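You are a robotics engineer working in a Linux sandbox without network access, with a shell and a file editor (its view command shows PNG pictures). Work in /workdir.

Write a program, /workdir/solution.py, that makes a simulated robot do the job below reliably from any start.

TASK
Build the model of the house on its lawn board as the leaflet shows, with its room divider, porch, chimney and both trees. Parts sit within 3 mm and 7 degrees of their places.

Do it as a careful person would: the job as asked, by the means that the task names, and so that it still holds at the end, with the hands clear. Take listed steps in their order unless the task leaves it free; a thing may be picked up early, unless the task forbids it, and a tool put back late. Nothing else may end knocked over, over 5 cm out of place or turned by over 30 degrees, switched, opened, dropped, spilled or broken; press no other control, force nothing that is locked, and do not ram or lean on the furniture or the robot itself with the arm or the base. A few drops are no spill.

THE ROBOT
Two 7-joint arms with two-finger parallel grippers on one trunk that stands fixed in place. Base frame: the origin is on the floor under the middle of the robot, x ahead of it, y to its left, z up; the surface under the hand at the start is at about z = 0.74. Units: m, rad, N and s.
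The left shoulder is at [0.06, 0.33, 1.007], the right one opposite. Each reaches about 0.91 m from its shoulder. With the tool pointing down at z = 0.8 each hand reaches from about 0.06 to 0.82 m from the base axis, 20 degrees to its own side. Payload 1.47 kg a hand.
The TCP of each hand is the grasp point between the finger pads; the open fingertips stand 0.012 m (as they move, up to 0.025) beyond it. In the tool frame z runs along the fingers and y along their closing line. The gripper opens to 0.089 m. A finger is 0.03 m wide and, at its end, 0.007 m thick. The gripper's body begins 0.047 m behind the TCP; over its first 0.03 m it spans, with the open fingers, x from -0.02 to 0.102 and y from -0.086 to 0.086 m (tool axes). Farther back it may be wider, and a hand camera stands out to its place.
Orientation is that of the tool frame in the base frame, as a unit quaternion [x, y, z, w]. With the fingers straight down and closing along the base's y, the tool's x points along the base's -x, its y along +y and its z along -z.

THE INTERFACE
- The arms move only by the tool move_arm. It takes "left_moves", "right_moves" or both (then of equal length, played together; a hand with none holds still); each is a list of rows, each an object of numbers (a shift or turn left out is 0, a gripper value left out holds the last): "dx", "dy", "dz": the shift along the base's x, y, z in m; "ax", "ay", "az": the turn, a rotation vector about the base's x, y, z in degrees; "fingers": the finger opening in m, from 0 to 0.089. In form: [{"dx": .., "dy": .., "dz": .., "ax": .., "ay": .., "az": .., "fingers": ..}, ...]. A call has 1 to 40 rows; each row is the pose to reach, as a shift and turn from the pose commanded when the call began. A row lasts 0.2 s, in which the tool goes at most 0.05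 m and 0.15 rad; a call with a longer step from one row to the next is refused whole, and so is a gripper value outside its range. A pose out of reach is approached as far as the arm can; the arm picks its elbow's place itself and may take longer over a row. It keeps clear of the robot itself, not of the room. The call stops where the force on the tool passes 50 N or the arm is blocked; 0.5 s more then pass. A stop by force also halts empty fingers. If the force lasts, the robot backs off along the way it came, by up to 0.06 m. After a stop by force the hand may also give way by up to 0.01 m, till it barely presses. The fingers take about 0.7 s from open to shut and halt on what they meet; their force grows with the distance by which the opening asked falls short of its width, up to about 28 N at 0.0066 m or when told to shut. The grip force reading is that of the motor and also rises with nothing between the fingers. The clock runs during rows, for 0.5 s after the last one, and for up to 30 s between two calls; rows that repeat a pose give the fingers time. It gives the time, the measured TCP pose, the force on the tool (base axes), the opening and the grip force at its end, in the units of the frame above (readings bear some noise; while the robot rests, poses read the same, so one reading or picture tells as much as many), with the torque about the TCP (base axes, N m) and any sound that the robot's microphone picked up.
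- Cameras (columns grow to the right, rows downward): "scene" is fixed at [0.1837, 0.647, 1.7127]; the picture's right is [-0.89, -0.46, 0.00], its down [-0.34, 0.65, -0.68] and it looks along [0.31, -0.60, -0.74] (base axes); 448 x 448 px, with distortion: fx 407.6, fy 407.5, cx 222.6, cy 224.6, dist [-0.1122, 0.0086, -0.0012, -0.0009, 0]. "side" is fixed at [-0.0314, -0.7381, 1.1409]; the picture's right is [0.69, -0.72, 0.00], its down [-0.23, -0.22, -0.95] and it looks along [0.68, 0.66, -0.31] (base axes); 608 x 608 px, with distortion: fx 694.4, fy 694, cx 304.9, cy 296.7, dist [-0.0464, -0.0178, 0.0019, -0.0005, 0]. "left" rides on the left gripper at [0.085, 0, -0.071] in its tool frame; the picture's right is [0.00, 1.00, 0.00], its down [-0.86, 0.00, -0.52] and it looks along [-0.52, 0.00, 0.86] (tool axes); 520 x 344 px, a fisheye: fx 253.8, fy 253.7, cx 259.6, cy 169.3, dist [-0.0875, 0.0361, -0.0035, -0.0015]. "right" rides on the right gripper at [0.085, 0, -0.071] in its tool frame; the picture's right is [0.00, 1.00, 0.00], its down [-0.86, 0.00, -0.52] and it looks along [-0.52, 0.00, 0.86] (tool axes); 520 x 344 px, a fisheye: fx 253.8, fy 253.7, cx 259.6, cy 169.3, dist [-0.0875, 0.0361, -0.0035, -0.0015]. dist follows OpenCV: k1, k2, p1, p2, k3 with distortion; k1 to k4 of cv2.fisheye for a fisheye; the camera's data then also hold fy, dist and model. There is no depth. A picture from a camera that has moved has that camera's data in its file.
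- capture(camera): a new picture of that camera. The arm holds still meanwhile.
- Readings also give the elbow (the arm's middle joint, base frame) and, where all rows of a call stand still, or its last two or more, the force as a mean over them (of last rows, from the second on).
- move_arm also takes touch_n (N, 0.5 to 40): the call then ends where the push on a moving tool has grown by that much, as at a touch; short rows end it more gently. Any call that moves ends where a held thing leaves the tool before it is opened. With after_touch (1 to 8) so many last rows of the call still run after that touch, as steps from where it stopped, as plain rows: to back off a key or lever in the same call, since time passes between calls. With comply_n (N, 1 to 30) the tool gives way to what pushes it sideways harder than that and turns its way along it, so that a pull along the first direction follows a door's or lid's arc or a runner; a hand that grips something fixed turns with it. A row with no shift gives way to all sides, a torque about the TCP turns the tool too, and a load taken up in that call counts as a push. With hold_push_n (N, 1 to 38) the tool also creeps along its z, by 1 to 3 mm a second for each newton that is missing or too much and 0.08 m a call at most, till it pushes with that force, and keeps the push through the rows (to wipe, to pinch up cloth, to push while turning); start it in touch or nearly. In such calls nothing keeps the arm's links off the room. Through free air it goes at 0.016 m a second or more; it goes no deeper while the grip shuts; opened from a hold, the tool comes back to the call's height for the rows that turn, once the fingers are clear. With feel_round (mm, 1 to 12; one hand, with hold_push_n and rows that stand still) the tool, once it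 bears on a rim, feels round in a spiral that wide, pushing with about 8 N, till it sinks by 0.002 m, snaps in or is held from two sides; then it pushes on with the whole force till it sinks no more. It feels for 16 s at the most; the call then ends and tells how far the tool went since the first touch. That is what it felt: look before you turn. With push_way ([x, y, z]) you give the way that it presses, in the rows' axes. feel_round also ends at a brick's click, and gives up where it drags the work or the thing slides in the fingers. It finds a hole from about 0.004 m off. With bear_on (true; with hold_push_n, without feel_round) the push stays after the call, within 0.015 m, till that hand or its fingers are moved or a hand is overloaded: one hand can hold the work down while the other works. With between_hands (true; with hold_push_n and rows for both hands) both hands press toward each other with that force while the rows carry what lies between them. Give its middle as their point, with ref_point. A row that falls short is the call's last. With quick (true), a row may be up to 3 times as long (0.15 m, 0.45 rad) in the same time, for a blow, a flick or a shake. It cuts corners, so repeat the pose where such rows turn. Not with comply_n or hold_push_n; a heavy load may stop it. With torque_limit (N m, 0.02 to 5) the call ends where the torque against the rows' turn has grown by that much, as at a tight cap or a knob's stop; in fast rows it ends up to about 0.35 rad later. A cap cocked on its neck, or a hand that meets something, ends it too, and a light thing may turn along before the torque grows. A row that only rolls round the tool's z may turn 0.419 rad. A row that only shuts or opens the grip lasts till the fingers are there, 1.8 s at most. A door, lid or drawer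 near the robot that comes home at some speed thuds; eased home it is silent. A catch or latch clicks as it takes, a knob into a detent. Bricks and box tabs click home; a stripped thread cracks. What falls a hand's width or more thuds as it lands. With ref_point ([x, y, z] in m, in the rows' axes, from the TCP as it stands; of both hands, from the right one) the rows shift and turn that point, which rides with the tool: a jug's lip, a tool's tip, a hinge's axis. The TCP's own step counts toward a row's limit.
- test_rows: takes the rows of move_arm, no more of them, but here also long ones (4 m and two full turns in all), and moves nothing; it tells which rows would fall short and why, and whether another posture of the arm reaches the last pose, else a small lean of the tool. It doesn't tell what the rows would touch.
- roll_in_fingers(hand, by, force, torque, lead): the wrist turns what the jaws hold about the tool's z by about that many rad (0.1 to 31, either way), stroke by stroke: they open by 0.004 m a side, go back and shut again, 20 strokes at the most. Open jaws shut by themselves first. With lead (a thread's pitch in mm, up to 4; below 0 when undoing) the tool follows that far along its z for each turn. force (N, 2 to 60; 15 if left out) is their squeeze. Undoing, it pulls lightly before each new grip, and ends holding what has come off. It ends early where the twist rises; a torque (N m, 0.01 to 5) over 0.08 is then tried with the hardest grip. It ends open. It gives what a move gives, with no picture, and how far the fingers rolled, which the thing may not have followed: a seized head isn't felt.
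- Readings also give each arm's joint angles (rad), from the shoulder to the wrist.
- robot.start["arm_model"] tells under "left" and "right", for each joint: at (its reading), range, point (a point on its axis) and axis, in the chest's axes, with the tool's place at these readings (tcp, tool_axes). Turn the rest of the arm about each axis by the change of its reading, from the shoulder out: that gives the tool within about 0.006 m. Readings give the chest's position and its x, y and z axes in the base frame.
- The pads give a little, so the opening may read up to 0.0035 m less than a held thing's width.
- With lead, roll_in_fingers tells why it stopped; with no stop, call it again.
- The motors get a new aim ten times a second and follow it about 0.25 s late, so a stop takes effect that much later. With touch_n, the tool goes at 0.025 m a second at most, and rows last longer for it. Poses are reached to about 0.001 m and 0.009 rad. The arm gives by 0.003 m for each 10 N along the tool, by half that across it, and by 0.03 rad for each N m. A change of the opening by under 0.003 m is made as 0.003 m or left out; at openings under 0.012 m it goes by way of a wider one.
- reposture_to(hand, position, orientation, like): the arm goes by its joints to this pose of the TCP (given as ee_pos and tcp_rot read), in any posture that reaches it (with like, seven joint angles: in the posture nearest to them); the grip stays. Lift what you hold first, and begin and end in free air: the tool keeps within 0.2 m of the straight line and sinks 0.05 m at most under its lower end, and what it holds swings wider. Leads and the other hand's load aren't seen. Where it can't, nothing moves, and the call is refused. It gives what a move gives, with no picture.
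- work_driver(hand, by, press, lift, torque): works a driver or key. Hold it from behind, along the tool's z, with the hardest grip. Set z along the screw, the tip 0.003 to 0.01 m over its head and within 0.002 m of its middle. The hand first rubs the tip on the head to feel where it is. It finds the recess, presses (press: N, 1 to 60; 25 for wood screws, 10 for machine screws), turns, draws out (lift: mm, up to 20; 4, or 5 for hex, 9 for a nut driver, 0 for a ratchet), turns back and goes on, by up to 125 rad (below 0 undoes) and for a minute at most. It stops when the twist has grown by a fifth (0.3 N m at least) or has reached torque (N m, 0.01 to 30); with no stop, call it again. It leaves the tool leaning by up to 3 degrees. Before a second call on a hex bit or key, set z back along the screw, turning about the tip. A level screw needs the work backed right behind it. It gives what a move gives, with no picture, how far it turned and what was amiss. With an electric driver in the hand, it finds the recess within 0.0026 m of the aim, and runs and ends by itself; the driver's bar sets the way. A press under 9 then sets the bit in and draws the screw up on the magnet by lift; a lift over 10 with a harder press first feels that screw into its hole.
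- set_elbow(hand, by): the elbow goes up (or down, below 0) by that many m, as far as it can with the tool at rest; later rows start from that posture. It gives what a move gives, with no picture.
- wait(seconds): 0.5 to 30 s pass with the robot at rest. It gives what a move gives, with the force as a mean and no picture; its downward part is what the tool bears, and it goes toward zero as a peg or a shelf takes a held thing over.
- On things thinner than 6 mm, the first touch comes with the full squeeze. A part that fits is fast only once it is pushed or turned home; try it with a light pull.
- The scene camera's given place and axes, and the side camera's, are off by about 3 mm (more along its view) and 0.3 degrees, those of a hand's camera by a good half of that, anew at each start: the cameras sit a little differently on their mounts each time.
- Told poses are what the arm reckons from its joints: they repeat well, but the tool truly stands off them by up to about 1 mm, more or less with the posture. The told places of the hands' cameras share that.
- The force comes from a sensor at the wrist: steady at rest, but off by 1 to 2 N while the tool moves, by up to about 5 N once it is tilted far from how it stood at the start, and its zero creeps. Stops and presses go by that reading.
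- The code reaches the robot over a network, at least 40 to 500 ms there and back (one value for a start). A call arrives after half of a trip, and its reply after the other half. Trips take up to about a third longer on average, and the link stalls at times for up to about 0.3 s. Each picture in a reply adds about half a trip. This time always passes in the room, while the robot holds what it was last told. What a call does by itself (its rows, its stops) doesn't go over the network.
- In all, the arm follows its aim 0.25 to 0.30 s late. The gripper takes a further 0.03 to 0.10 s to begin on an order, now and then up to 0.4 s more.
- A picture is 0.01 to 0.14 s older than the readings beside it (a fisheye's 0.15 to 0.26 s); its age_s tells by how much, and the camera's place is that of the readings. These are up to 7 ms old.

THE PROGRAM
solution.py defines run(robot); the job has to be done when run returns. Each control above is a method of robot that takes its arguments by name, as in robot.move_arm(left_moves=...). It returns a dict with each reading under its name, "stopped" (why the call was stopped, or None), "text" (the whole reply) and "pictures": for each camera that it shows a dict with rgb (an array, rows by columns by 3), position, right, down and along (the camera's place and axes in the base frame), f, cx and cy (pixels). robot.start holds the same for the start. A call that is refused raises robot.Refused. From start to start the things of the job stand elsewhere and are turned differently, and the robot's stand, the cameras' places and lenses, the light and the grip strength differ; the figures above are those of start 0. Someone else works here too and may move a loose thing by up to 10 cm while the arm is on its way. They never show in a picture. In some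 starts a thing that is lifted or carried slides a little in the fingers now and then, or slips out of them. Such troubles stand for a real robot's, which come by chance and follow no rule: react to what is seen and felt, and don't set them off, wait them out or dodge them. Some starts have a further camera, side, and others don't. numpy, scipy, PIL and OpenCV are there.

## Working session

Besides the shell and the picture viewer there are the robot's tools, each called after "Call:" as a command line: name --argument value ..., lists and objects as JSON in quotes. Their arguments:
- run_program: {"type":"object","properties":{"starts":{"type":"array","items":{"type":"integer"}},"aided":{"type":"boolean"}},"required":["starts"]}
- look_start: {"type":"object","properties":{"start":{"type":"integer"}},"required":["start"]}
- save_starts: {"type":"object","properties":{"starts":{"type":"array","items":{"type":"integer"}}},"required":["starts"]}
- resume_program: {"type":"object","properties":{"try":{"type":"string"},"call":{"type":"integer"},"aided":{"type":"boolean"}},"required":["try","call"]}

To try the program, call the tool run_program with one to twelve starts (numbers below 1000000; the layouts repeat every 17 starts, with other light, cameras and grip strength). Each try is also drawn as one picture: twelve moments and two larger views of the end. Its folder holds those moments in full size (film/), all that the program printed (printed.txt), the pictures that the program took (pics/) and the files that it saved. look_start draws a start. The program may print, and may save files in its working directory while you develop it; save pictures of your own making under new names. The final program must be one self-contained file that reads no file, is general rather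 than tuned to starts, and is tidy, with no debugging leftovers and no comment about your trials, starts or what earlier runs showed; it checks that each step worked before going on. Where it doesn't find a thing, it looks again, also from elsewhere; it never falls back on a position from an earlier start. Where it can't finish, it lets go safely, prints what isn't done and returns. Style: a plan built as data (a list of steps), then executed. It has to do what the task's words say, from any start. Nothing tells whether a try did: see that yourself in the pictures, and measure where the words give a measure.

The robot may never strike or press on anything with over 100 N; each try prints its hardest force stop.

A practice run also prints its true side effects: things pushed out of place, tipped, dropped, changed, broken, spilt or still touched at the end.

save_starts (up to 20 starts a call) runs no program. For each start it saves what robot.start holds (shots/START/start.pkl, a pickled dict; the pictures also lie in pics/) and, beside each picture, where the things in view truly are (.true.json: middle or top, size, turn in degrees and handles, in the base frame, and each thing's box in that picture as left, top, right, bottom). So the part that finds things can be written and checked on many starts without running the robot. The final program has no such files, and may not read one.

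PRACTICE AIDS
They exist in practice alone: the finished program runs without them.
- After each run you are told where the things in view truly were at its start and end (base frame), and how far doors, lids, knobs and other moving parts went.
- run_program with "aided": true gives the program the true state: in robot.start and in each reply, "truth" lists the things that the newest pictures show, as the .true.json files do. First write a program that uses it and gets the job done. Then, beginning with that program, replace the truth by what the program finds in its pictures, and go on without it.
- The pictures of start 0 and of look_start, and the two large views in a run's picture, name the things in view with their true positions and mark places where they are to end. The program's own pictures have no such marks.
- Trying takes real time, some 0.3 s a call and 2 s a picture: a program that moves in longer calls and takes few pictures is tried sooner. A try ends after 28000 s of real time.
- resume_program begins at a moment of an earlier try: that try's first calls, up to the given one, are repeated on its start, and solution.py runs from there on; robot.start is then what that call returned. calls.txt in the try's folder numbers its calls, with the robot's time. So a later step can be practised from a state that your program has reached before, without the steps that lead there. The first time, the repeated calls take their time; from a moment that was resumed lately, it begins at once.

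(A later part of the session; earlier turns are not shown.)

View /workdir/view/a.png

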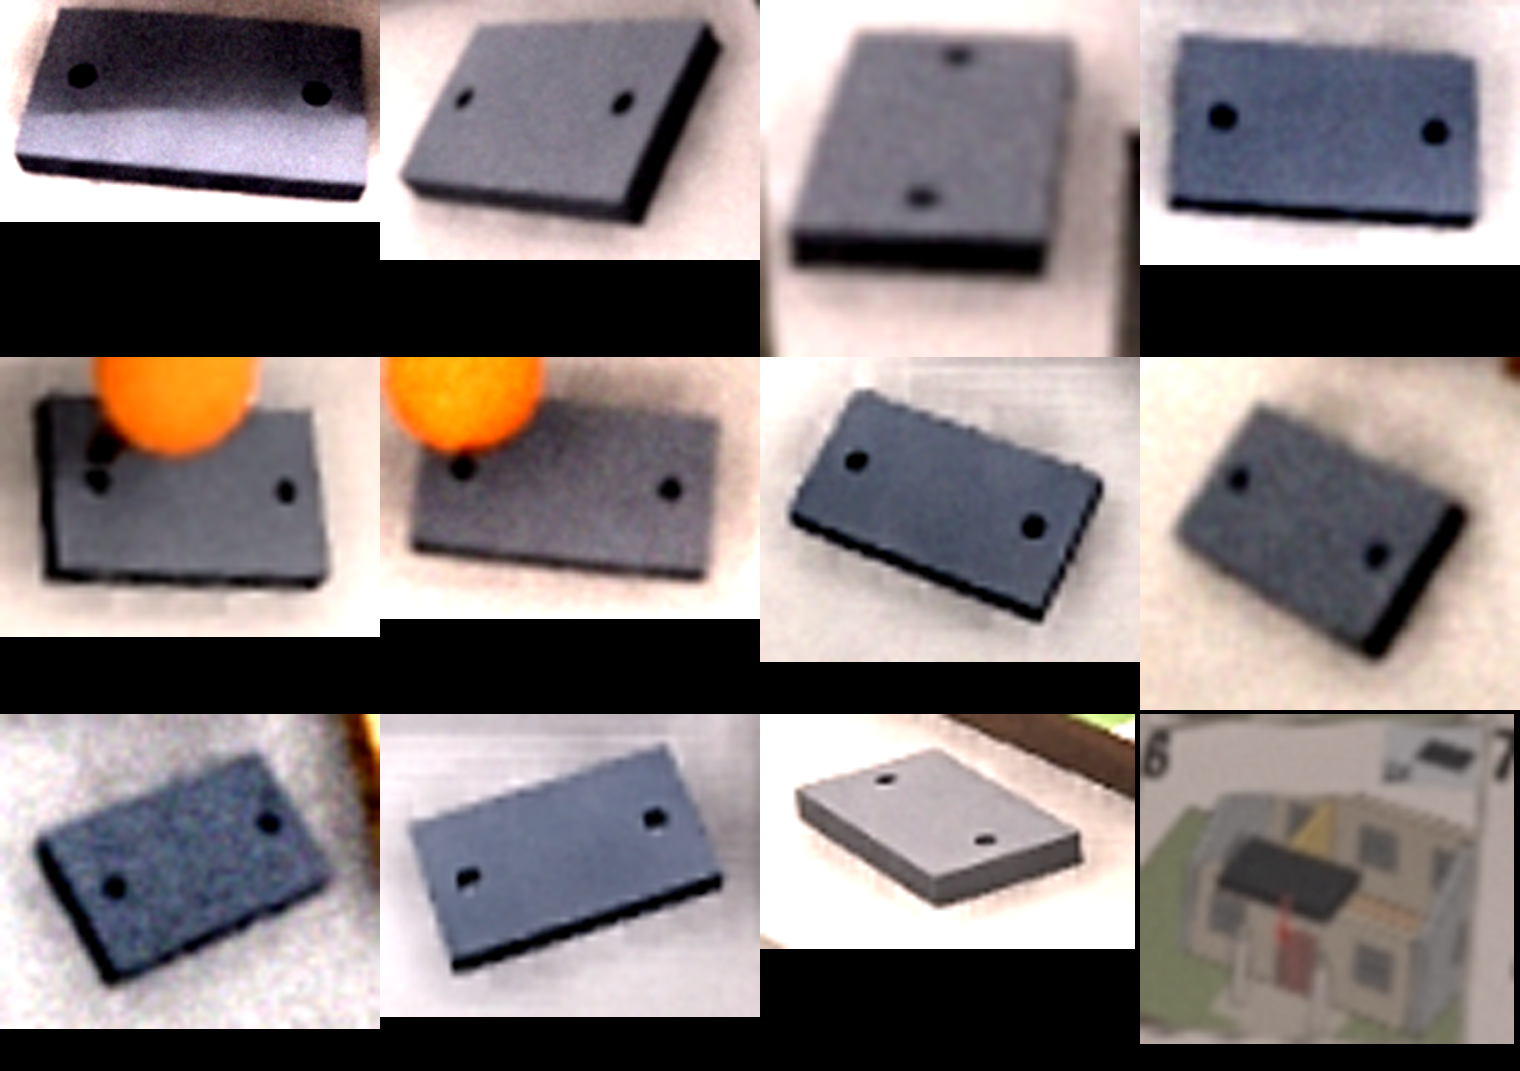

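```bash
cd /workdir; ls; ls src dev runs; cat src/1_geometry.py
```

```text
dev
pics
runs
shots
solution.py
src
start0
view
dev:
build.py
cal.pkl
cal_board.pkl
ex1.py
ex2.py
ex3.py
ex4.py
ex5.py
ex6.py
exlib.py
firs.pkl
geo.py
kin.py
lay.py
mont.py
poses.pkl
rot.py
summ.py
t1.py
t10.py
t11.py
t12.py
t2.py
t3.py
t4.py
t5.py
t6.py
t7.py
t8.py
t9.py
vis.py

runs:
002_start0
003_start0
004_start0
005_start0
006_start0
006_start1
006_start2
006_start3
006_start4
006_start5
007_start0

src:
1_geometry.py
2_models.py
3_vision.py
"""Builds the model house on its lawn board, in the order of the leaflet.

The program keeps a small 3D model of every part, fits these models to the pictures of the
two hand cameras, and plans each grasp against them.  Lengths are in metres, except in the
part drawings and wherever MM stands beside a number.
"""
import itertools
from dataclasses import dataclass

import cv2
import numpy as np
from scipy.spatial import ConvexHull
from scipy.spatial.transform import Rotation

MM = 1e-3
X, Y, Z = np.eye(3)
HANDS = ("left", "right")


class Trouble(Exception):
    """A step did not work out as planned."""


# ---------------------------------------------------------------------------- geometry

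def unit(vectors):
    return vectors / (np.linalg.norm(vectors, axis=-1, keepdims=True) + 1e-12)


def turn(vectors):
    """Rotation matrices of rotation vectors."""
    return Rotation.from_rotvec(vectors).as_matrix()


def turn_vector(matrices):
    return Rotation.from_matrix(matrices).as_rotvec()


def about(axis, degrees):
    return turn(np.radians(degrees) * np.asarray(axis, float))


def pose(position=(0, 0, 0), rotation=np.eye(3)):
    matrix = np.eye(4)
    matrix[:3, :3], matrix[:3, 3] = rotation, position
    return matrix


def inverse(frame):
    return pose(-frame[:3, :3].T @ frame[:3, 3], frame[:3, :3].T)


def apply(frame, points):
    return points @ frame[:3, :3].T + frame[:3, 3]


def shifted(frame, shift):
    return pose(frame[:3, 3] + shift, frame[:3, :3])


def turned(frame, rotation, pivot):
    return pose(pivot + rotation @ (frame[:3, 3] - pivot), rotation @ frame[:3, :3])


def between(first, second, share):
    rotation = turn(share * turn_vector(second[:3, :3] @ first[:3, :3].T)) @ first[:3, :3]
    return pose((1 - share) * first[:3, 3] + share * second[:3, 3], rotation)


def gap(first, second):
    """Distance and angle in degrees between two poses."""
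    angle = np.linalg.norm(turn_vector(second[:3, :3] @ first[:3, :3].T))
    return np.linalg.norm(second[:3, 3] - first[:3, 3]), np.degrees(angle)


def slant(first, second):
    """Angle in degrees between two unit vectors."""
    return np.degrees(np.arccos(np.clip(first @ second, -1, 1)))


def swing(first, second):
    """The smallest rotation that takes one unit vector to another."""
    return about(unit(np.cross(first, second)), slant(first, second))


class Solid:
    """A convex body of one colour, given by its corners in millimetres."""

    def __init__(self, corners, colour):
        self.corners, self.colour = np.array(corners, float) * MM, colour
        hull = ConvexHull(self.corners)
        normals = hull.equations[:, :3]
        kinds, face = np.unique(np.argmax(normals @ normals.T > 0.99999, axis=1), return_inverse=True)
        self.planes = hull.equations[kinds]
        self.triangles, self.normals = self.corners[hull.simplices], normals
        self.edges = [(*self.corners[np.delete(hull.simplices[i], k)], normals[i], normals[j])
                      for i, others in enumerate(hull.neighbors) for k, j in enumerate(others)
                      if face[i] < face[j]]


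def box(xs, ys, zs, colour):
    return Solid(list(itertools.product(xs, ys, zs)), colour)


def plate(outline, ys, colour):
    """A plate with this outline in x and z."""
    return Solid([(x, y, z) for x, z in outline for y in ys], colour)


def lathe(profile, colour, middle=(0, 0), sides=20):
    """A round body from pairs of radius and height."""
    angles = np.arange(sides) * 2 * np.pi / sides
    return Solid([(middle[0] + r * np.cos(a), middle[1] + r * np.sin(a), z)
                  for r, z in profile for a in angles], colour)


class Shape:
    """A union of solids, with points along its edges and on its surface."""

    def __init__(self, solids, spacing=3 * MM):
        self.planes = np.vstack([solid.planes for solid in solids])
        counts = [len(solid.planes) for solid in solids]
        self.firsts = np.cumsum([0] + counts[:-1])
        self.owner = np.repeat(np.arange(len(solids)), counts)
        self.colours = np.array([COLOUR_NAMES.index(solid.colour) for solid in solids])
        corners = np.vstack([solid.corners for solid in solids])
        self.hull = corners[ConvexHull(corners).vertices]
        self.middle = (corners.min(0) + corners.max(0)) / 2
        self.radius = np.linalg.norm(corners - self.middle, axis=1).max()
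        random = np.random.default_rng(0)
        self._sample_edges(solids, spacing, random)
        self._sample_surface(solids, spacing, random)

    def _sample_edges(self, solids, spacing, random):
        rows = []
        for start, end, first, second in (edge for solid in solids for edge in solid.edges):
            length = np.linalg.norm(end - start)
            count = max(1, round(length / spacing * 2))
            for share in (np.arange(count) + 0.5) / count:
                rows.append([*(start + share * (end - start)), *unit(end - start), *first, *second,
                             length / count * random.random() ** -1])
        rows = np.array(rows)
        rows = rows[self.depth(rows[:, :3]) > -0.3 * MM]
        self.edge_points, self.edge_ways = rows[:, :3], rows[:, 3:6]
        self.edge_normals, self.edge_rank = (rows[:, 6:9], rows[:, 9:12]), rows[:, 12]
        self.edge_sharp = np.sum(rows[:, 6:9] * rows[:, 9:12], axis=1) < 0.8

    def _sample_surface(self, solids, spacing, random):
        triangles = np.vstack([solid.triangles for solid in solids])
        normals = np.vstack([solid.normals for solid in solids])
        colours = np.repeat(self.colours, [len(solid.triangles) for solid in solids])
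        sides = triangles[:, 1:] - triangles[:, :1]
        areas = np.linalg.norm(np.cross(sides[:, 0], sides[:, 1]), axis=1) / 2
        count = max(600, int(areas.sum() / spacing ** 2))
        chosen = random.choice(len(areas), count, p=areas / areas.sum())
        points = np.einsum("nk,nkd->nd", random.dirichlet(np.ones(3), count), triangles[chosen])
        outer = self.depth(points + 0.01 * MM * normals[chosen]) > 0
        self.points, self.normals = points[outer], normals[chosen][outer]
        self.point_colours, self.area = colours[chosen][outer], areas.sum() * outer.mean()
        self.cloud = np.vstack([self.points, self.edge_points[self.edge_sharp][::2], self.hull])

    def depth(self, points):
        """Roughly how far the points lie outside the shape; below zero they are inside."""
        heights = points @ self.planes[:, :3].T + self.planes[:, 3]
        return np.maximum.reduceat(heights, self.firsts, axis=1).min(axis=1)

    def cast(self, origin, ways):
        """Distance, colour and surface normal where rays from one origin meet the shape."""
        slopes = ways @ self.planes[:, :3].T
        slopes[slopes == 0] = 1e-12
        reach = -(self.planes[:, :3] @ origin + self.planes[:, 3]) / slopes
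        entries = np.where(slopes < 0, reach, -np.inf)
        enter = np.maximum.reduceat(entries, self.firsts, axis=1)
        leave = np.minimum.reduceat(np.where(slopes > 0, reach, np.inf), self.firsts, axis=1)
        enter[(enter > leave) | (enter < 0)] = np.inf
        solid = enter.argmin(axis=1)
        plane = np.where(self.owner == solid[:, None], entries, -np.inf).argmax(axis=1)
        return enter.min(axis=1), self.colours[solid], self.planes[plane, :3]
```

```bash
cd /workdir; cat src/2_models.py
```

```text
# ---------------------------------------------------------------------------- the kit

# Mean and spread of log(red / green), log(blue / green) and log brightness, against the table.
COLOURS = {
    "table": (0.0, 0.0, -0.1, 0.018, 0.018, 0.17),
    "lawn": (-0.26, -0.5, -0.45, 0.03, 0.05, 0.18),
    "soil": (0.2, -0.2, -1.35, 0.06, 0.09, 0.2),
    "floor": (0.23, -0.4, -0.2, 0.025, 0.04, 0.2),
    "white": (0.01, -0.045, 0.0, 0.018, 0.028, 0.28),
    "hole": (0.15, -0.28, -1.3, 0.15, 0.2, 0.45),
    "wood": (0.2, -0.32, -0.3, 0.03, 0.045, 0.28),
    "yellow": (0.22, -0.96, -0.45, 0.04, 0.13, 0.28),
    "cream": (0.06, -0.15, -0.25, 0.027, 0.04, 0.33),
    "blue": (-0.13, 0.09, -0.45, 0.027, 0.03, 0.3),
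    "pane": (-0.05, 0.04, -0.8, 0.06, 0.07, 0.33),
    "red": (0.8, -0.15, -0.8, 0.13, 0.1, 0.3),
    "brick": (0.47, -0.14, -0.7, 0.08, 0.045, 0.25),
    "stone": (0.0, -0.03, -0.2, 0.018, 0.022, 0.25),
    "slate": (-0.05, 0.08, -0.65, 0.02, 0.027, 0.22),
    "orange": (0.5, -0.63, -0.5, 0.05, 0.07, 0.28),
    "bark": (0.22, -0.25, -0.85, 0.07, 0.08, 0.28),
    "needles": (-0.33, -0.24, -0.9, 0.05, 0.05, 0.25),
    "black": (0.01, -0.03, -1.4, 0.04, 0.06, 0.25),
}
COLOUR_NAMES = list(COLOURS)

FOOT = 8            # how deep a foot goes into its slot
BOARD_HEIGHT = 20
STAND_HEIGHT = 18
PITCH = 36 / 55     # slope of the roof
RIDGE = 48.5        # height of the roof's underside, at the ridge, over its lowest edge


def patch(xs, ys, colour, layer=1):
    """A coloured rectangle on a level face."""
    return box(xs, ys, (-1, 0.02 * layer), colour)


def bore(middle, radius):
    return lathe([(radius, -1), (radius, 0.06)], "hole", middle, sides=12)


def slot(middle, length, width=8):
    (x, y), a, b = middle, length / 2 + 0.1, width / 2 + 0.1
    return patch((x - a, x + a), (y - b, y + b), "hole", layer=3)


def tab(middle, length, width=8, colour="wood", height=FOOT + 1):
    rings = [(-1, 0), (0, 3), (0, height)]
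    return Solid([(middle + i * (length / 2 + less), j * (width / 2 + less), z)
                  for less, z in rings for i in (-1, 1) for j in (-1, 1)], colour)


def window(x):
    return box((x - 10.8, x + 10.8), (-4.1, 4.1), (34.3, 58), "pane")


def post(radius, height, colour):
    return lathe([(radius - 1, 0), (radius, 3), (radius, height)], colour)


def board_shape():
    solids = [box((-150, 150), (-100, 100), (-BOARD_HEIGHT, 0), "soil"),
              patch((-150, 150), (-100, 100), "lawn"), patch((-85.2, 85.2), (-30.1, 80.1), "floor", 2),
              patch((-40.2, 40.2), (-72, -30.1), "white", 2), patch((-16.2, 16.2), (-100, -72), "white", 2),
              slot((0, 76), 120), slot((0, -26), 16), slot((-35, 25), 8, 60), slot((50, 53), 18, 18)]
    for side in (-1, 1):
        solids += [slot((81 * side, 25), 8, 80), slot((43 * side, -26), 40),
                   bore((28 * side, -54), 5.2), bore((122 * side, -55), 4.1)]
    return Shape(solids, spacing=5 * MM)


def roof_shape():
    def slab(section, side, ys, colour):
        return Solid([(x, side * y, RIDGE - PITCH * y + z) for x, z in section for y in ys], colour)

    solids = [box((-96, 96), (-4.8, 4.8), (RIDGE, 63), "slate"),
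              slab(itertools.product((40, 60), (4.6, 5.7)), 1, (18, 38), "hole")]
    for side in (-1, 1):
        solids.append(slab(itertools.product((-96, 96), (0, 5.6)), side, (0, 66.2), "slate"))
        solids += [slab([(86 * end, 1), (92 * end, 1), (92 * end, -5.2), (91 * end, -5.2)], side, (0, 66), "white")
                   for end in (-1, 1)]
    return Shape(solids, spacing=4 * MM)


def make_shapes():
    ball = [(19 * np.sin(a), 44 - 19 * np.cos(a)) for a in np.linspace(0.15, np.pi - 0.15, 10)]
    tiers = [[(17, 26.3), (17, 34.3), (8.5, 46)], [(13.5, 44.5), (13.5, 51.5), (7, 66)],
             [(9, 64), (9, 69.5), (2.5, 85)]]
    return {
        "board": board_shape(),
        "rack": Shape([box((-82, 82), (-110, 110), (-STAND_HEIGHT, 0), "wood"),
                       slot((0, -88), 60), slot((-43, -44), 40), slot((43, -44), 40),
                       slot((0, 0), 120), slot((0, 44), 80), slot((0, 88), 80)], spacing=5 * MM),
        "holder": Shape([box((-80, 80), (-50, 50), (-STAND_HEIGHT, 0), "wood"),
                         slot((-56, -28), 16), bore((0, -28), 5.2), bore((56, -28), 5.2),
                         bore((-56, 28), 4.1), bore((0, 28), 4.1), slot((56, 28), 18, 18)], spacing=4 * MM),
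        "divider": Shape([box((-46.5, 46.5), (-4, 4), (FOOT, 68), "yellow"), tab(0, 60)]),
        "door": Shape([box((-12, 12), (-4, 4), (FOOT, 52), "red"), tab(0, 16)], spacing=2 * MM),
        "doorway wall": Shape([box((-76.5, -13), (-4, 4), (FOOT, 75), "cream"),
                               box((13, 76.5), (-4, 4), (FOOT, 75), "cream"),
                               box((-20, 20), (-4, 4), (54, 75), "cream"),
                               tab(-43, 40), tab(43, 40), window(-52), window(52)]),
        "window wall": Shape([box((-76.5, 76.5), (-4, 4), (FOOT, 75), "cream"), tab(0, 120),
                              window(-50), window(0), window(50)]),
        "gable": Shape([plate([(-55, FOOT), (55, FOOT), (55, 75), (0, 111), (-55, 75)], (-4, 4), "blue"),
                        tab(0, 80), window(0)]),
        "column": Shape([post(5, 56, "white"), lathe([(2.6, 55), (2.6, 61.5), (1.8, 64)], "white", sides=12)],
                        spacing=2 * MM),
        "canopy": Shape([box((-40, 40), (-23, 23), (0, 10), "slate")]
                        + [lathe([(2.9, -0.06), (2.9, 10.06)], "hole", (x, 0), 12) for x in (-28, 28)]),
        "roof": roof_shape(),
        "chimney": Shape([tab(0, 17.7, 17.7, "brick", 132), box((-11, 11), (-11, 11), (130.5, 136), "stone")]),
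        "maple": Shape([post(4, 28, "bark"), lathe(ball, "orange", sides=24)], spacing=2 * MM),
        "fir": Shape([post(4, 28, "bark")] + [lathe(tier, "needles") for tier in tiers], spacing=2 * MM),
    }


SHAPES = make_shapes()
ROUND = ("column", "maple", "fir")
TURNS_ALIKE = {"roof": 1, "chimney": 4, **dict.fromkeys(ROUND, 24)}

# The ways in which a part can lie on a level surface: turns away from upright.
LYING = {"column": [(Y, 90)], "chimney": [(Y, 89)], "fir": [(Y, 101), (Y, 64)], "maple": [(Y, 70)],
         "roof": [(X, 138), (X, -138)], "canopy": [(X, 90)]}


def socket(x, y, degrees=0, z=-FOOT):
    """The pose of a part on a board or stand, from millimetres."""
    return pose(np.array([x, y, z]) * MM, about(Z, degrees))


STOCK = {
    "rack": [("divider", socket(0, -88)), ("doorway wall", socket(0, -44)), ("window wall", socket(0, 0)),
             ("gable", socket(0, 44)), ("gable", socket(0, 88))],
    "holder": [("door", socket(-56, -28)), ("column", socket(0, -28)), ("column", socket(56, -28)),
               ("chimney", socket(56, 28))],
}
TREE_SOCKETS = [socket(-56, 28), socket(0, 28)]


class Thing:
    """Something on the table and where it is believed to be; it moves with its base, if it has one."""

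    def __init__(self, name, shape, local=None, base=None):
        self.name, self.shape, self.local, self.base = name, shape, local, base

    @property
    def frame(self):
        return self.local if self.base is None else self.base.frame @ self.local

    @frame.setter
    def frame(self, frame):
        self.local = frame if self.base is None else inverse(self.base.frame) @ frame

    @property
    def middle(self):
        return apply(self.frame, self.shape.middle)

    def attach(self, base):
        frame, self.base = self.frame, base
        self.frame = frame

    def symmetries(self):
        count = TURNS_ALIKE.get(self.name, 2)
        return np.array([pose(rotation=about(Z, 360 * k / count)) for k in range(count)])

    def resting(self, rotation, level):
        """The pose over the origin in which it touches a level surface."""
        return pose((0, 0, level - (self.shape.hull @ rotation[2]).min()), rotation)

    def error(self, goal):
        """Distance and angle from a pose, allowing for its symmetry."""
        distance = np.linalg.norm(self.middle - apply(goal, self.shape.middle))
        if self.name in ROUND:
            return distance, slant(self.frame[:3, 2], goal[:3, 2])
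        return distance, min(gap(self.frame, goal @ symmetry)[1] for symmetry in self.symmetries())
```

```bash
cd /workdir; cat src/3_vision.py
```

```text
# ---------------------------------------------------------------------------- the gripper

def finger_reach(opening):
    """How far the fingertips stand beyond the TCP."""
    return np.sqrt(0.055 ** 2 - (opening / 2 - 0.009) ** 2) - 0.0292


def finger_shape(opening):
    """The two fingers in the tool's frame."""
    inner, tip = opening / 2 / MM + 0.2, finger_reach(opening) / MM - 2.5
    outline = [(-16, tip - 40), (16, tip - 40), (16, tip - 2.7), (13.3, tip), (-13.3, tip), (-16, tip - 2.7)]
    return Shape([solid for side in (-1, 1) for solid in (
        plate(outline, (side * inner, side * (inner + 5.9)), "black"),
        box((-8, 8), (side * (inner + 4), side * (inner + 12.7)), (tip - 40, tip - 8), "black"))])


def gripper_boxes(opening):
    """Boxes around the fingers, knuckles, body, camera and wrist: lower and upper corners."""
    inner, tip = opening / 2 / MM, finger_reach(opening) / MM
    boxes = []
    for side in (-1, 1):
        for half, ys, zs in ((16, (0, 7), (tip - 42, tip)), (10, (0, 14), (tip - 42, tip - 8)),
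                             (18, (3, 20), (tip - 58, tip - 41)), (18, (3, 34), (-50, tip - 52)),
                             (12, (3, 44), (-60, tip - 59))):
            low, high = sorted(side * (inner + y) for y in ys)
            boxes.append([(-half, low, zs[0]), (half, high, zs[1])])
    boxes += [[(-22, -58, -75), (22, 58, -46)], [(-38, -58, -140), (38, 58, -70)],
              [(66, -24, -98), (106, 24, -56)], [(30, -10, -135), (85, 10, -85)],
              [(-68, -24, -135), (-30, 24, -95)], [(-48, -48, -290), (48, 48, -135)]]
    return np.array(boxes) * MM


def gripper_shade(opening):
    """All of the gripper that can hide something from its own camera, fingers apart."""
    boxes = gripper_boxes(opening)[[2, 3, 4, 7, 8, 9, 10, 11]] / MM
    return Shape([box(*zip(*corners), "black") for corners in boxes], spacing=20 * MM)


# ---------------------------------------------------------------------------- vision

COLOUR_TABLE = np.array(list(COLOURS.values()))
TABLE_COLOUR, BLACK, UNKNOWN = COLOUR_NAMES.index("table"), COLOUR_NAMES.index("black"), -1
COARSE = 2          # pixels to a cell of the colour maps


class View:
    """One picture of a hand camera."""

    def __init__(self, picture, correction):
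        axes = np.array([picture["right"], picture["down"], picture["along"]]).T
        self.camera = pose(picture["position"], Rotation.from_matrix(axes).as_matrix()) @ correction
        self.image = np.asarray(picture["rgb"], np.float32)
        self.focal = np.array([picture["f"], picture.get("fy", picture["f"])])
        self.centre = np.array([picture["cx"], picture["cy"]])
        self.distortion = np.append(np.asarray(picture["dist"])[::-1], 1)
        self.grey, self.table, self.gripper, self.tool = None, None, [], None
        self._maps = None

    @property
    def origin(self):
        return self.camera[:3, 3]

    def project(self, points):
        local = (points - self.origin) @ self.camera[:3, :3]
        aside = np.hypot(local[..., 0], local[..., 1]) + 1e-12
        angle = np.minimum(np.arctan2(aside, local[..., 2]), 1.5)
        scale = angle * np.polyval(self.distortion, angle ** 2) / aside
        return local[..., :2] * scale[..., None] * self.focal + self.centre

    def rays(self, pixels):
        flat = (pixels - self.centre) / self.focal
        bent = np.linalg.norm(flat, axis=-1, keepdims=True)
        angles = np.linspace(0, 1.5, 300)
        angle = np.interp(bent, angles * np.polyval(self.distortion, angles ** 2), angles)
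        return np.concatenate([unit(flat) * np.sin(angle), np.cos(angle)], axis=-1) @ self.camera[:3, :3].T

    def shows(self, pixels, border=0):
        size = np.array(self.image.shape[1::-1]) - 1
        inside = np.all((pixels >= border) & (pixels <= size - border), axis=-1)
        return inside & (np.linalg.norm(pixels - self.centre, axis=-1) < 250 - border)

    def colours(self, pixels):
        maps = pixels.astype(np.float32)
        return cv2.remap(self.image, maps[..., 0], maps[..., 1], cv2.INTER_LINEAR,
                         borderMode=cv2.BORDER_REPLICATE)

    def tints(self, colours):
        logs = np.log(colours * (140 / self.grey) + 6) - np.log(146)
        return np.stack([logs[..., 0] - logs[..., 1], logs[..., 2] - logs[..., 1], logs.mean(axis=-1)], axis=-1)

    def likeness(self, colours, kinds):
        """How much colours look like those of the kit, from 0 to 1."""
        table = COLOUR_TABLE[kinds]
        misfit = np.sum(((self.tints(colours) - table[..., :3]) / table[..., 3:]) ** 2, axis=-1)
        return np.where(kinds == UNKNOWN, 0.5, 1 / (1 + (misfit / 9) ** 2))

    def cast(self, rays, things):
        """Distance, colour and surface normal of what the model holds along these rays."""
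        distance = np.where(rays[:, 2] < -0.05, (self.table - self.origin[2]) / np.minimum(rays[:, 2], -0.05), 9.0)
        colour = np.where(distance < 9, TABLE_COLOUR, UNKNOWN)
        normal = np.tile(Z, (len(rays), 1))
        for thing in dict.fromkeys((*things, *self.gripper)):
            towards = thing.middle - self.origin
            near = np.flatnonzero(towards @ towards - np.maximum(rays @ towards, 0) ** 2 < thing.shape.radius ** 2)
            if len(near):
                rotation = thing.frame[:3, :3]
                reach, kind, facing = thing.shape.cast(apply(inverse(thing.frame), self.origin), rays[near] @ rotation)
                first = reach < distance[near]
                near = near[first]
                distance[near], normal[near] = reach[first], facing[first] @ rotation.T
                colour[near] = kind[first]
        return distance, colour, normal

    def maps(self):
        """Rays of a coarse grid of pixels, and the likeness of each cell to each colour."""
        if self._maps is None:
            small = cv2.resize(self.image, None, fx=1 / COARSE, fy=1 / COARSE, interpolation=cv2.INTER_AREA)
            cells = np.stack(np.meshgrid(*map(np.arange, small.shape[1::-1])), axis=-1)
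            pixels = (cells + 0.5) * COARSE - 0.5
            likeness = self.likeness(small[:, :, None], np.arange(len(COLOURS)))
            self._maps = self.rays(pixels), self.shows(pixels), likeness.astype(np.float32)
        return self._maps


def find_edges(view, thing, things, reach):
    """Points on a thing's visible edges, their sideways directions in pixels per metre, how many
    pixels that way the picture has its edge, and how much each can be trusted."""
    shape = thing.shape
    sight = apply(inverse(thing.frame), view.origin) - shape.edge_points
    first, second = (np.sum(normals * sight, axis=1) > 0 for normals in shape.edge_normals)
    span = np.linalg.norm(np.cross(shape.edge_ways, sight), axis=1) / np.sum(sight ** 2, axis=1)
    spacing = 4 if shape.radius > 0.09 else 2
    keep = ((first != second) | (first & shape.edge_sharp)) & (shape.edge_rank * span * view.focal[0] > spacing)
    points, ways = apply(thing.frame, shape.edge_points[keep]), shape.edge_ways[keep] @ thing.frame[:3, :3].T
    keep = view.shows(view.project(points), 4)
    points, ways = points[keep], ways[keep]

    sight = points - view.origin
    distance = np.linalg.norm(sight, axis=1)
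    aside = unit(np.cross(sight, ways))
    nudge = aside * (distance * 1.5 / view.focal[0])[:, None]
    hit = view.cast(unit(np.vstack([sight, sight - nudge, sight + nudge])), things)
    depth, kinds, normals = (np.split(values, 3) for values in hit)
    differ = (kinds[1] != kinds[2]) | (np.sum(normals[1] * normals[2], axis=1) < 0.8) \
        | (np.abs(depth[1] - depth[2]) > 0.01)
    keep = (depth[0] > distance - 0.5 * MM) & differ & ((kinds[1] != BLACK) | (kinds[2] != BLACK))
    if not keep.any():
        return np.zeros((0, 3)), np.zeros((0, 3)), np.zeros(0), np.zeros(0), np.zeros(0, bool)
    points, ways, aside, before, after = (v[keep] for v in (points, ways, aside, kinds[1], kinds[2]))

    pixels = view.project(points)
    along = unit(view.project(points + 0.1 * MM * ways) - pixels)
    across = along[:, ::-1] * [1, -1]
    scale = np.sum((view.project(points + 0.1 * MM * aside) - pixels) * across, axis=1) / (0.1 * MM)
    across *= np.sign(scale)[:, None]
    steps = np.arange(-reach - 2.5, reach + 2.6, 0.5)
    lines = pixels[:, None] + steps[:, None] * across[:, None]
    colours = sum(view.colours(lines + k * along[:, None]) for k in (-1, 0, 1)) / 3
    change = np.linalg.norm(colours[:, 4:] - colours[:, :-4], axis=2)
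    lower, middle, upper = change[:, 2:-4], change[:, 3:-3], change[:, 4:-2]
    likely = (view.likeness(colours[:, :-10], before[:, None]) + 0.1) \
        * (view.likeness(colours[:, 10:], after[:, None]) + 0.1)
    worth = middle / (middle + 20) * np.sqrt(likely) * ((middle >= lower) & (middle > upper) & (middle > 5))
    best = np.arange(len(points)), np.argmax(worth / (1 + (steps[5:-5] / reach) ** 2), axis=1)
    finer = 0.25 * (lower - upper)[best] / np.minimum((lower + upper - 2 * middle)[best], -1e-6)
    offsets = steps[5:-5][best[1]] + np.clip(finer, -0.25, 0.25)
    return points, aside * np.abs(scale)[:, None], offsets, worth[best], before != after


@dataclass
class Match:
    """How well a fit agrees with the pictures."""
    support: float
    count: int
    spread: np.ndarray

    @property
    def good(self):
        return self.support > 0.55 and self.count >= 12


def fit(group, views, things, shift, tilt, axes=np.eye(3), pivot=None, reaches=(6, 4, 2, 2)):
    """Moves a group of things as one until their edges lie on those in the pictures.

    shift (mm) and tilt (degrees) tell how far it is expected to be off, along and about the axes.
    """
    pivot = group[0].middle if pivot is None else pivot
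    starts = [thing.frame for thing in group]
    things = [*group, *(thing for thing in things if thing not in group)]
    stiffness = np.diag(1 / np.r_[np.array(shift) * MM, np.radians(tilt)] ** 2)
    change, match = np.zeros(6), Match(0.0, 0, np.full(6, np.inf))
    for reach in reaches:
        found = [find_edges(view, thing, things, reach) for view in views for thing in group]
        points, ways, offsets, worth, distinct = map(np.concatenate, zip(*found))
        if len(points) < 6:
            return match
        slopes = np.hstack([ways @ axes, np.cross(points - pivot - axes @ change[:3], ways) @ axes])
        step = np.zeros(6)
        for width in np.geomspace(reach, max(0.7, reach / 4), 5):
            weights = worth / (1 + ((offsets - slopes @ step) / width) ** 2) ** 2
            normal = slopes.T @ (slopes * weights[:, None]) + stiffness
            step = np.linalg.solve(normal, slopes.T @ (weights * offsets) - stiffness @ change)
        change += step
        for thing, start in zip(group, starts):
            thing.frame = shifted(turned(start, turn(axes @ change[3:]), pivot), axes @ change[:3])
        agree = (np.abs(offsets - slopes @ step) < 1.3) & (worth > 0.15)
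        match = Match(agree[distinct].sum() / max(distinct.sum(), 1), int(distinct.sum()),
                      np.sqrt(np.diag(np.linalg.inv(normal))))
    return match


class Evidence:
    """How much better a group of things would explain a picture than the rest of the model does."""

    def __init__(self, view, others):
        self.view = view
        rays, valid, likeness = view.maps()
        depth, colour, _ = view.cast(rays.reshape(-1, 3), others)
        self.depth, colour = depth.reshape(valid.shape), colour.reshape(valid.shape)
        explained = np.take_along_axis(likeness, colour[..., None], axis=2)
        self.gain = (likeness - np.maximum(explained, 0.35)) * (valid & (colour != BLACK))[..., None]

    def seeds(self, colour):
        """Rays through the cells that have this colour and are not yet explained."""
        cells = cv2.erode((self.gain[..., colour] > 0.3).astype(np.uint8), np.ones((2, 2), np.uint8))
        return self.view.maps()[0][cells > 0]

    def score(self, points, normals, colours, areas):
        """The gain, in pixels, from surface points of several trial poses."""
        view = self.view
        sight = view.origin - points
        distance = np.linalg.norm(sight, axis=-1)
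        cells = np.floor((view.project(points) + 0.5) / COARSE).astype(int)
        column, row = (np.clip(cells[..., k], 0, self.depth.shape[1 - k] - 1) for k in (0, 1))
        seen = (column == cells[..., 0]) & (row == cells[..., 1]) & (distance < self.depth[row, column] + 0.006)
        pixels = np.maximum(np.sum(sight * normals, axis=-1), 0) / distance ** 3 * areas * view.focal[0] ** 2
        return np.sum(self.gain[row, column, colours] * pixels * seen, axis=-1), np.sum(pixels * seen, axis=-1)


class Search:
    """Looks for a group of things by their colours, trying many poses of the first of them."""

    def __init__(self, group, views, things):
        self.random = np.random.default_rng(1)
        self.evidence = [Evidence(view, [thing for thing in things if thing not in group and thing.frame is not None])
                         for view in views]
        self.places = [np.eye(4) if thing is group[0] else inverse(group[0].frame) @ thing.frame for thing in group]
        count = 150 if len(group) == 1 else 80
        parts = [(apply(place, shape.points[:count]), shape.normals[:count] @ place[:3, :3].T,
                  shape.point_colours[:count], np.full(count, shape.area / count))
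                 for place, shape in zip(self.places, (thing.shape for thing in group))]
        self.points, self.normals, self.colours, self.areas = map(np.concatenate, zip(*parts))
        self.middle = group[0].shape.middle

    def rate(self, frames):
        """Gain and visible size, in pixels, at each of these poses."""
        rotations = np.swapaxes(frames[:, :3, :3], 1, 2)
        points, normals = self.points @ rotations + frames[:, None, :3, 3], self.normals @ rotations
        return np.sum([each.score(points, normals, self.colours, self.areas) for each in self.evidence], axis=0)

    def guesses(self, rests, count):
        """Poses, turned and slid from resting ones, that cover a pixel of the right colour."""
        colour = np.bincount(self.colours, self.areas * (self.colours != COLOUR_NAMES.index("soil"))).argmax()
        seeds = [np.hstack([np.tile(each.view.origin, (len(rays), 1)), rays])
                 for each in self.evidence for rays in [each.seeds(colour)]]
        seeds = np.vstack(seeds)
        seeds = seeds[seeds[:, 5] < -0.3]
        if not len(seeds):
            return np.zeros((0, 4, 4))
        seeds = self.random.choice(seeds, count)
        frames = self.random.choice(rests, count)
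        frames[:, :3, :3] = turn(self.random.uniform(0, 2 * np.pi, (count, 1)) * Z) @ frames[:, :3, :3]
        points = np.einsum("nij,nj->ni", frames[:, :3, :3], self.random.choice(self.points[self.colours == colour], count))
        reach = (points[:, 2] + frames[:, 2, 3] - seeds[:, 2]) / seeds[:, 5]
        frames[:, :2, 3] = (seeds[:, :3] + reach[:, None] * seeds[:, 3:] - points)[:, :2]
        return frames

    def improve(self, frames, shift, tilt, axes=np.eye(3), keep=8, rounds=7, tries=30):
        """Lets the best few unlike poses climb by ever smaller random steps; best first."""
        frames = frames[np.argsort(-self.rate(frames)[0])]
        best = []
        for frame in frames[:300]:
            if len(best) < keep and all(np.abs((frame - other)[:3] * [1, 1, 1, 20]).max() > 0.4 for other in best):
                best.append(frame)
        best = np.array(best)
        for size in np.geomspace(1, 0.12, rounds):
            steps = self.random.normal(size=(len(best) * tries, 6)) * np.r_[np.array(shift) * MM, np.radians(tilt)] * size
            steps[::tries] = 0
            trials = np.repeat(best, tries, axis=0)
            middles = trials[:, :3, :3] @ self.middle + trials[:, :3, 3] + steps[:, :3] @ axes.T
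            trials[:, :3, :3] = turn(steps[:, 3:] @ axes.T) @ trials[:, :3, :3]
            trials[:, :3, 3] = middles - trials[:, :3, :3] @ self.middle
            gains = self.rate(trials)[0].reshape(len(best), tries)
            best = trials.reshape(len(best), tries, 4, 4)[np.arange(len(best)), gains.argmax(axis=1)]
        return best[np.argsort(-gains.max(axis=1))]
```

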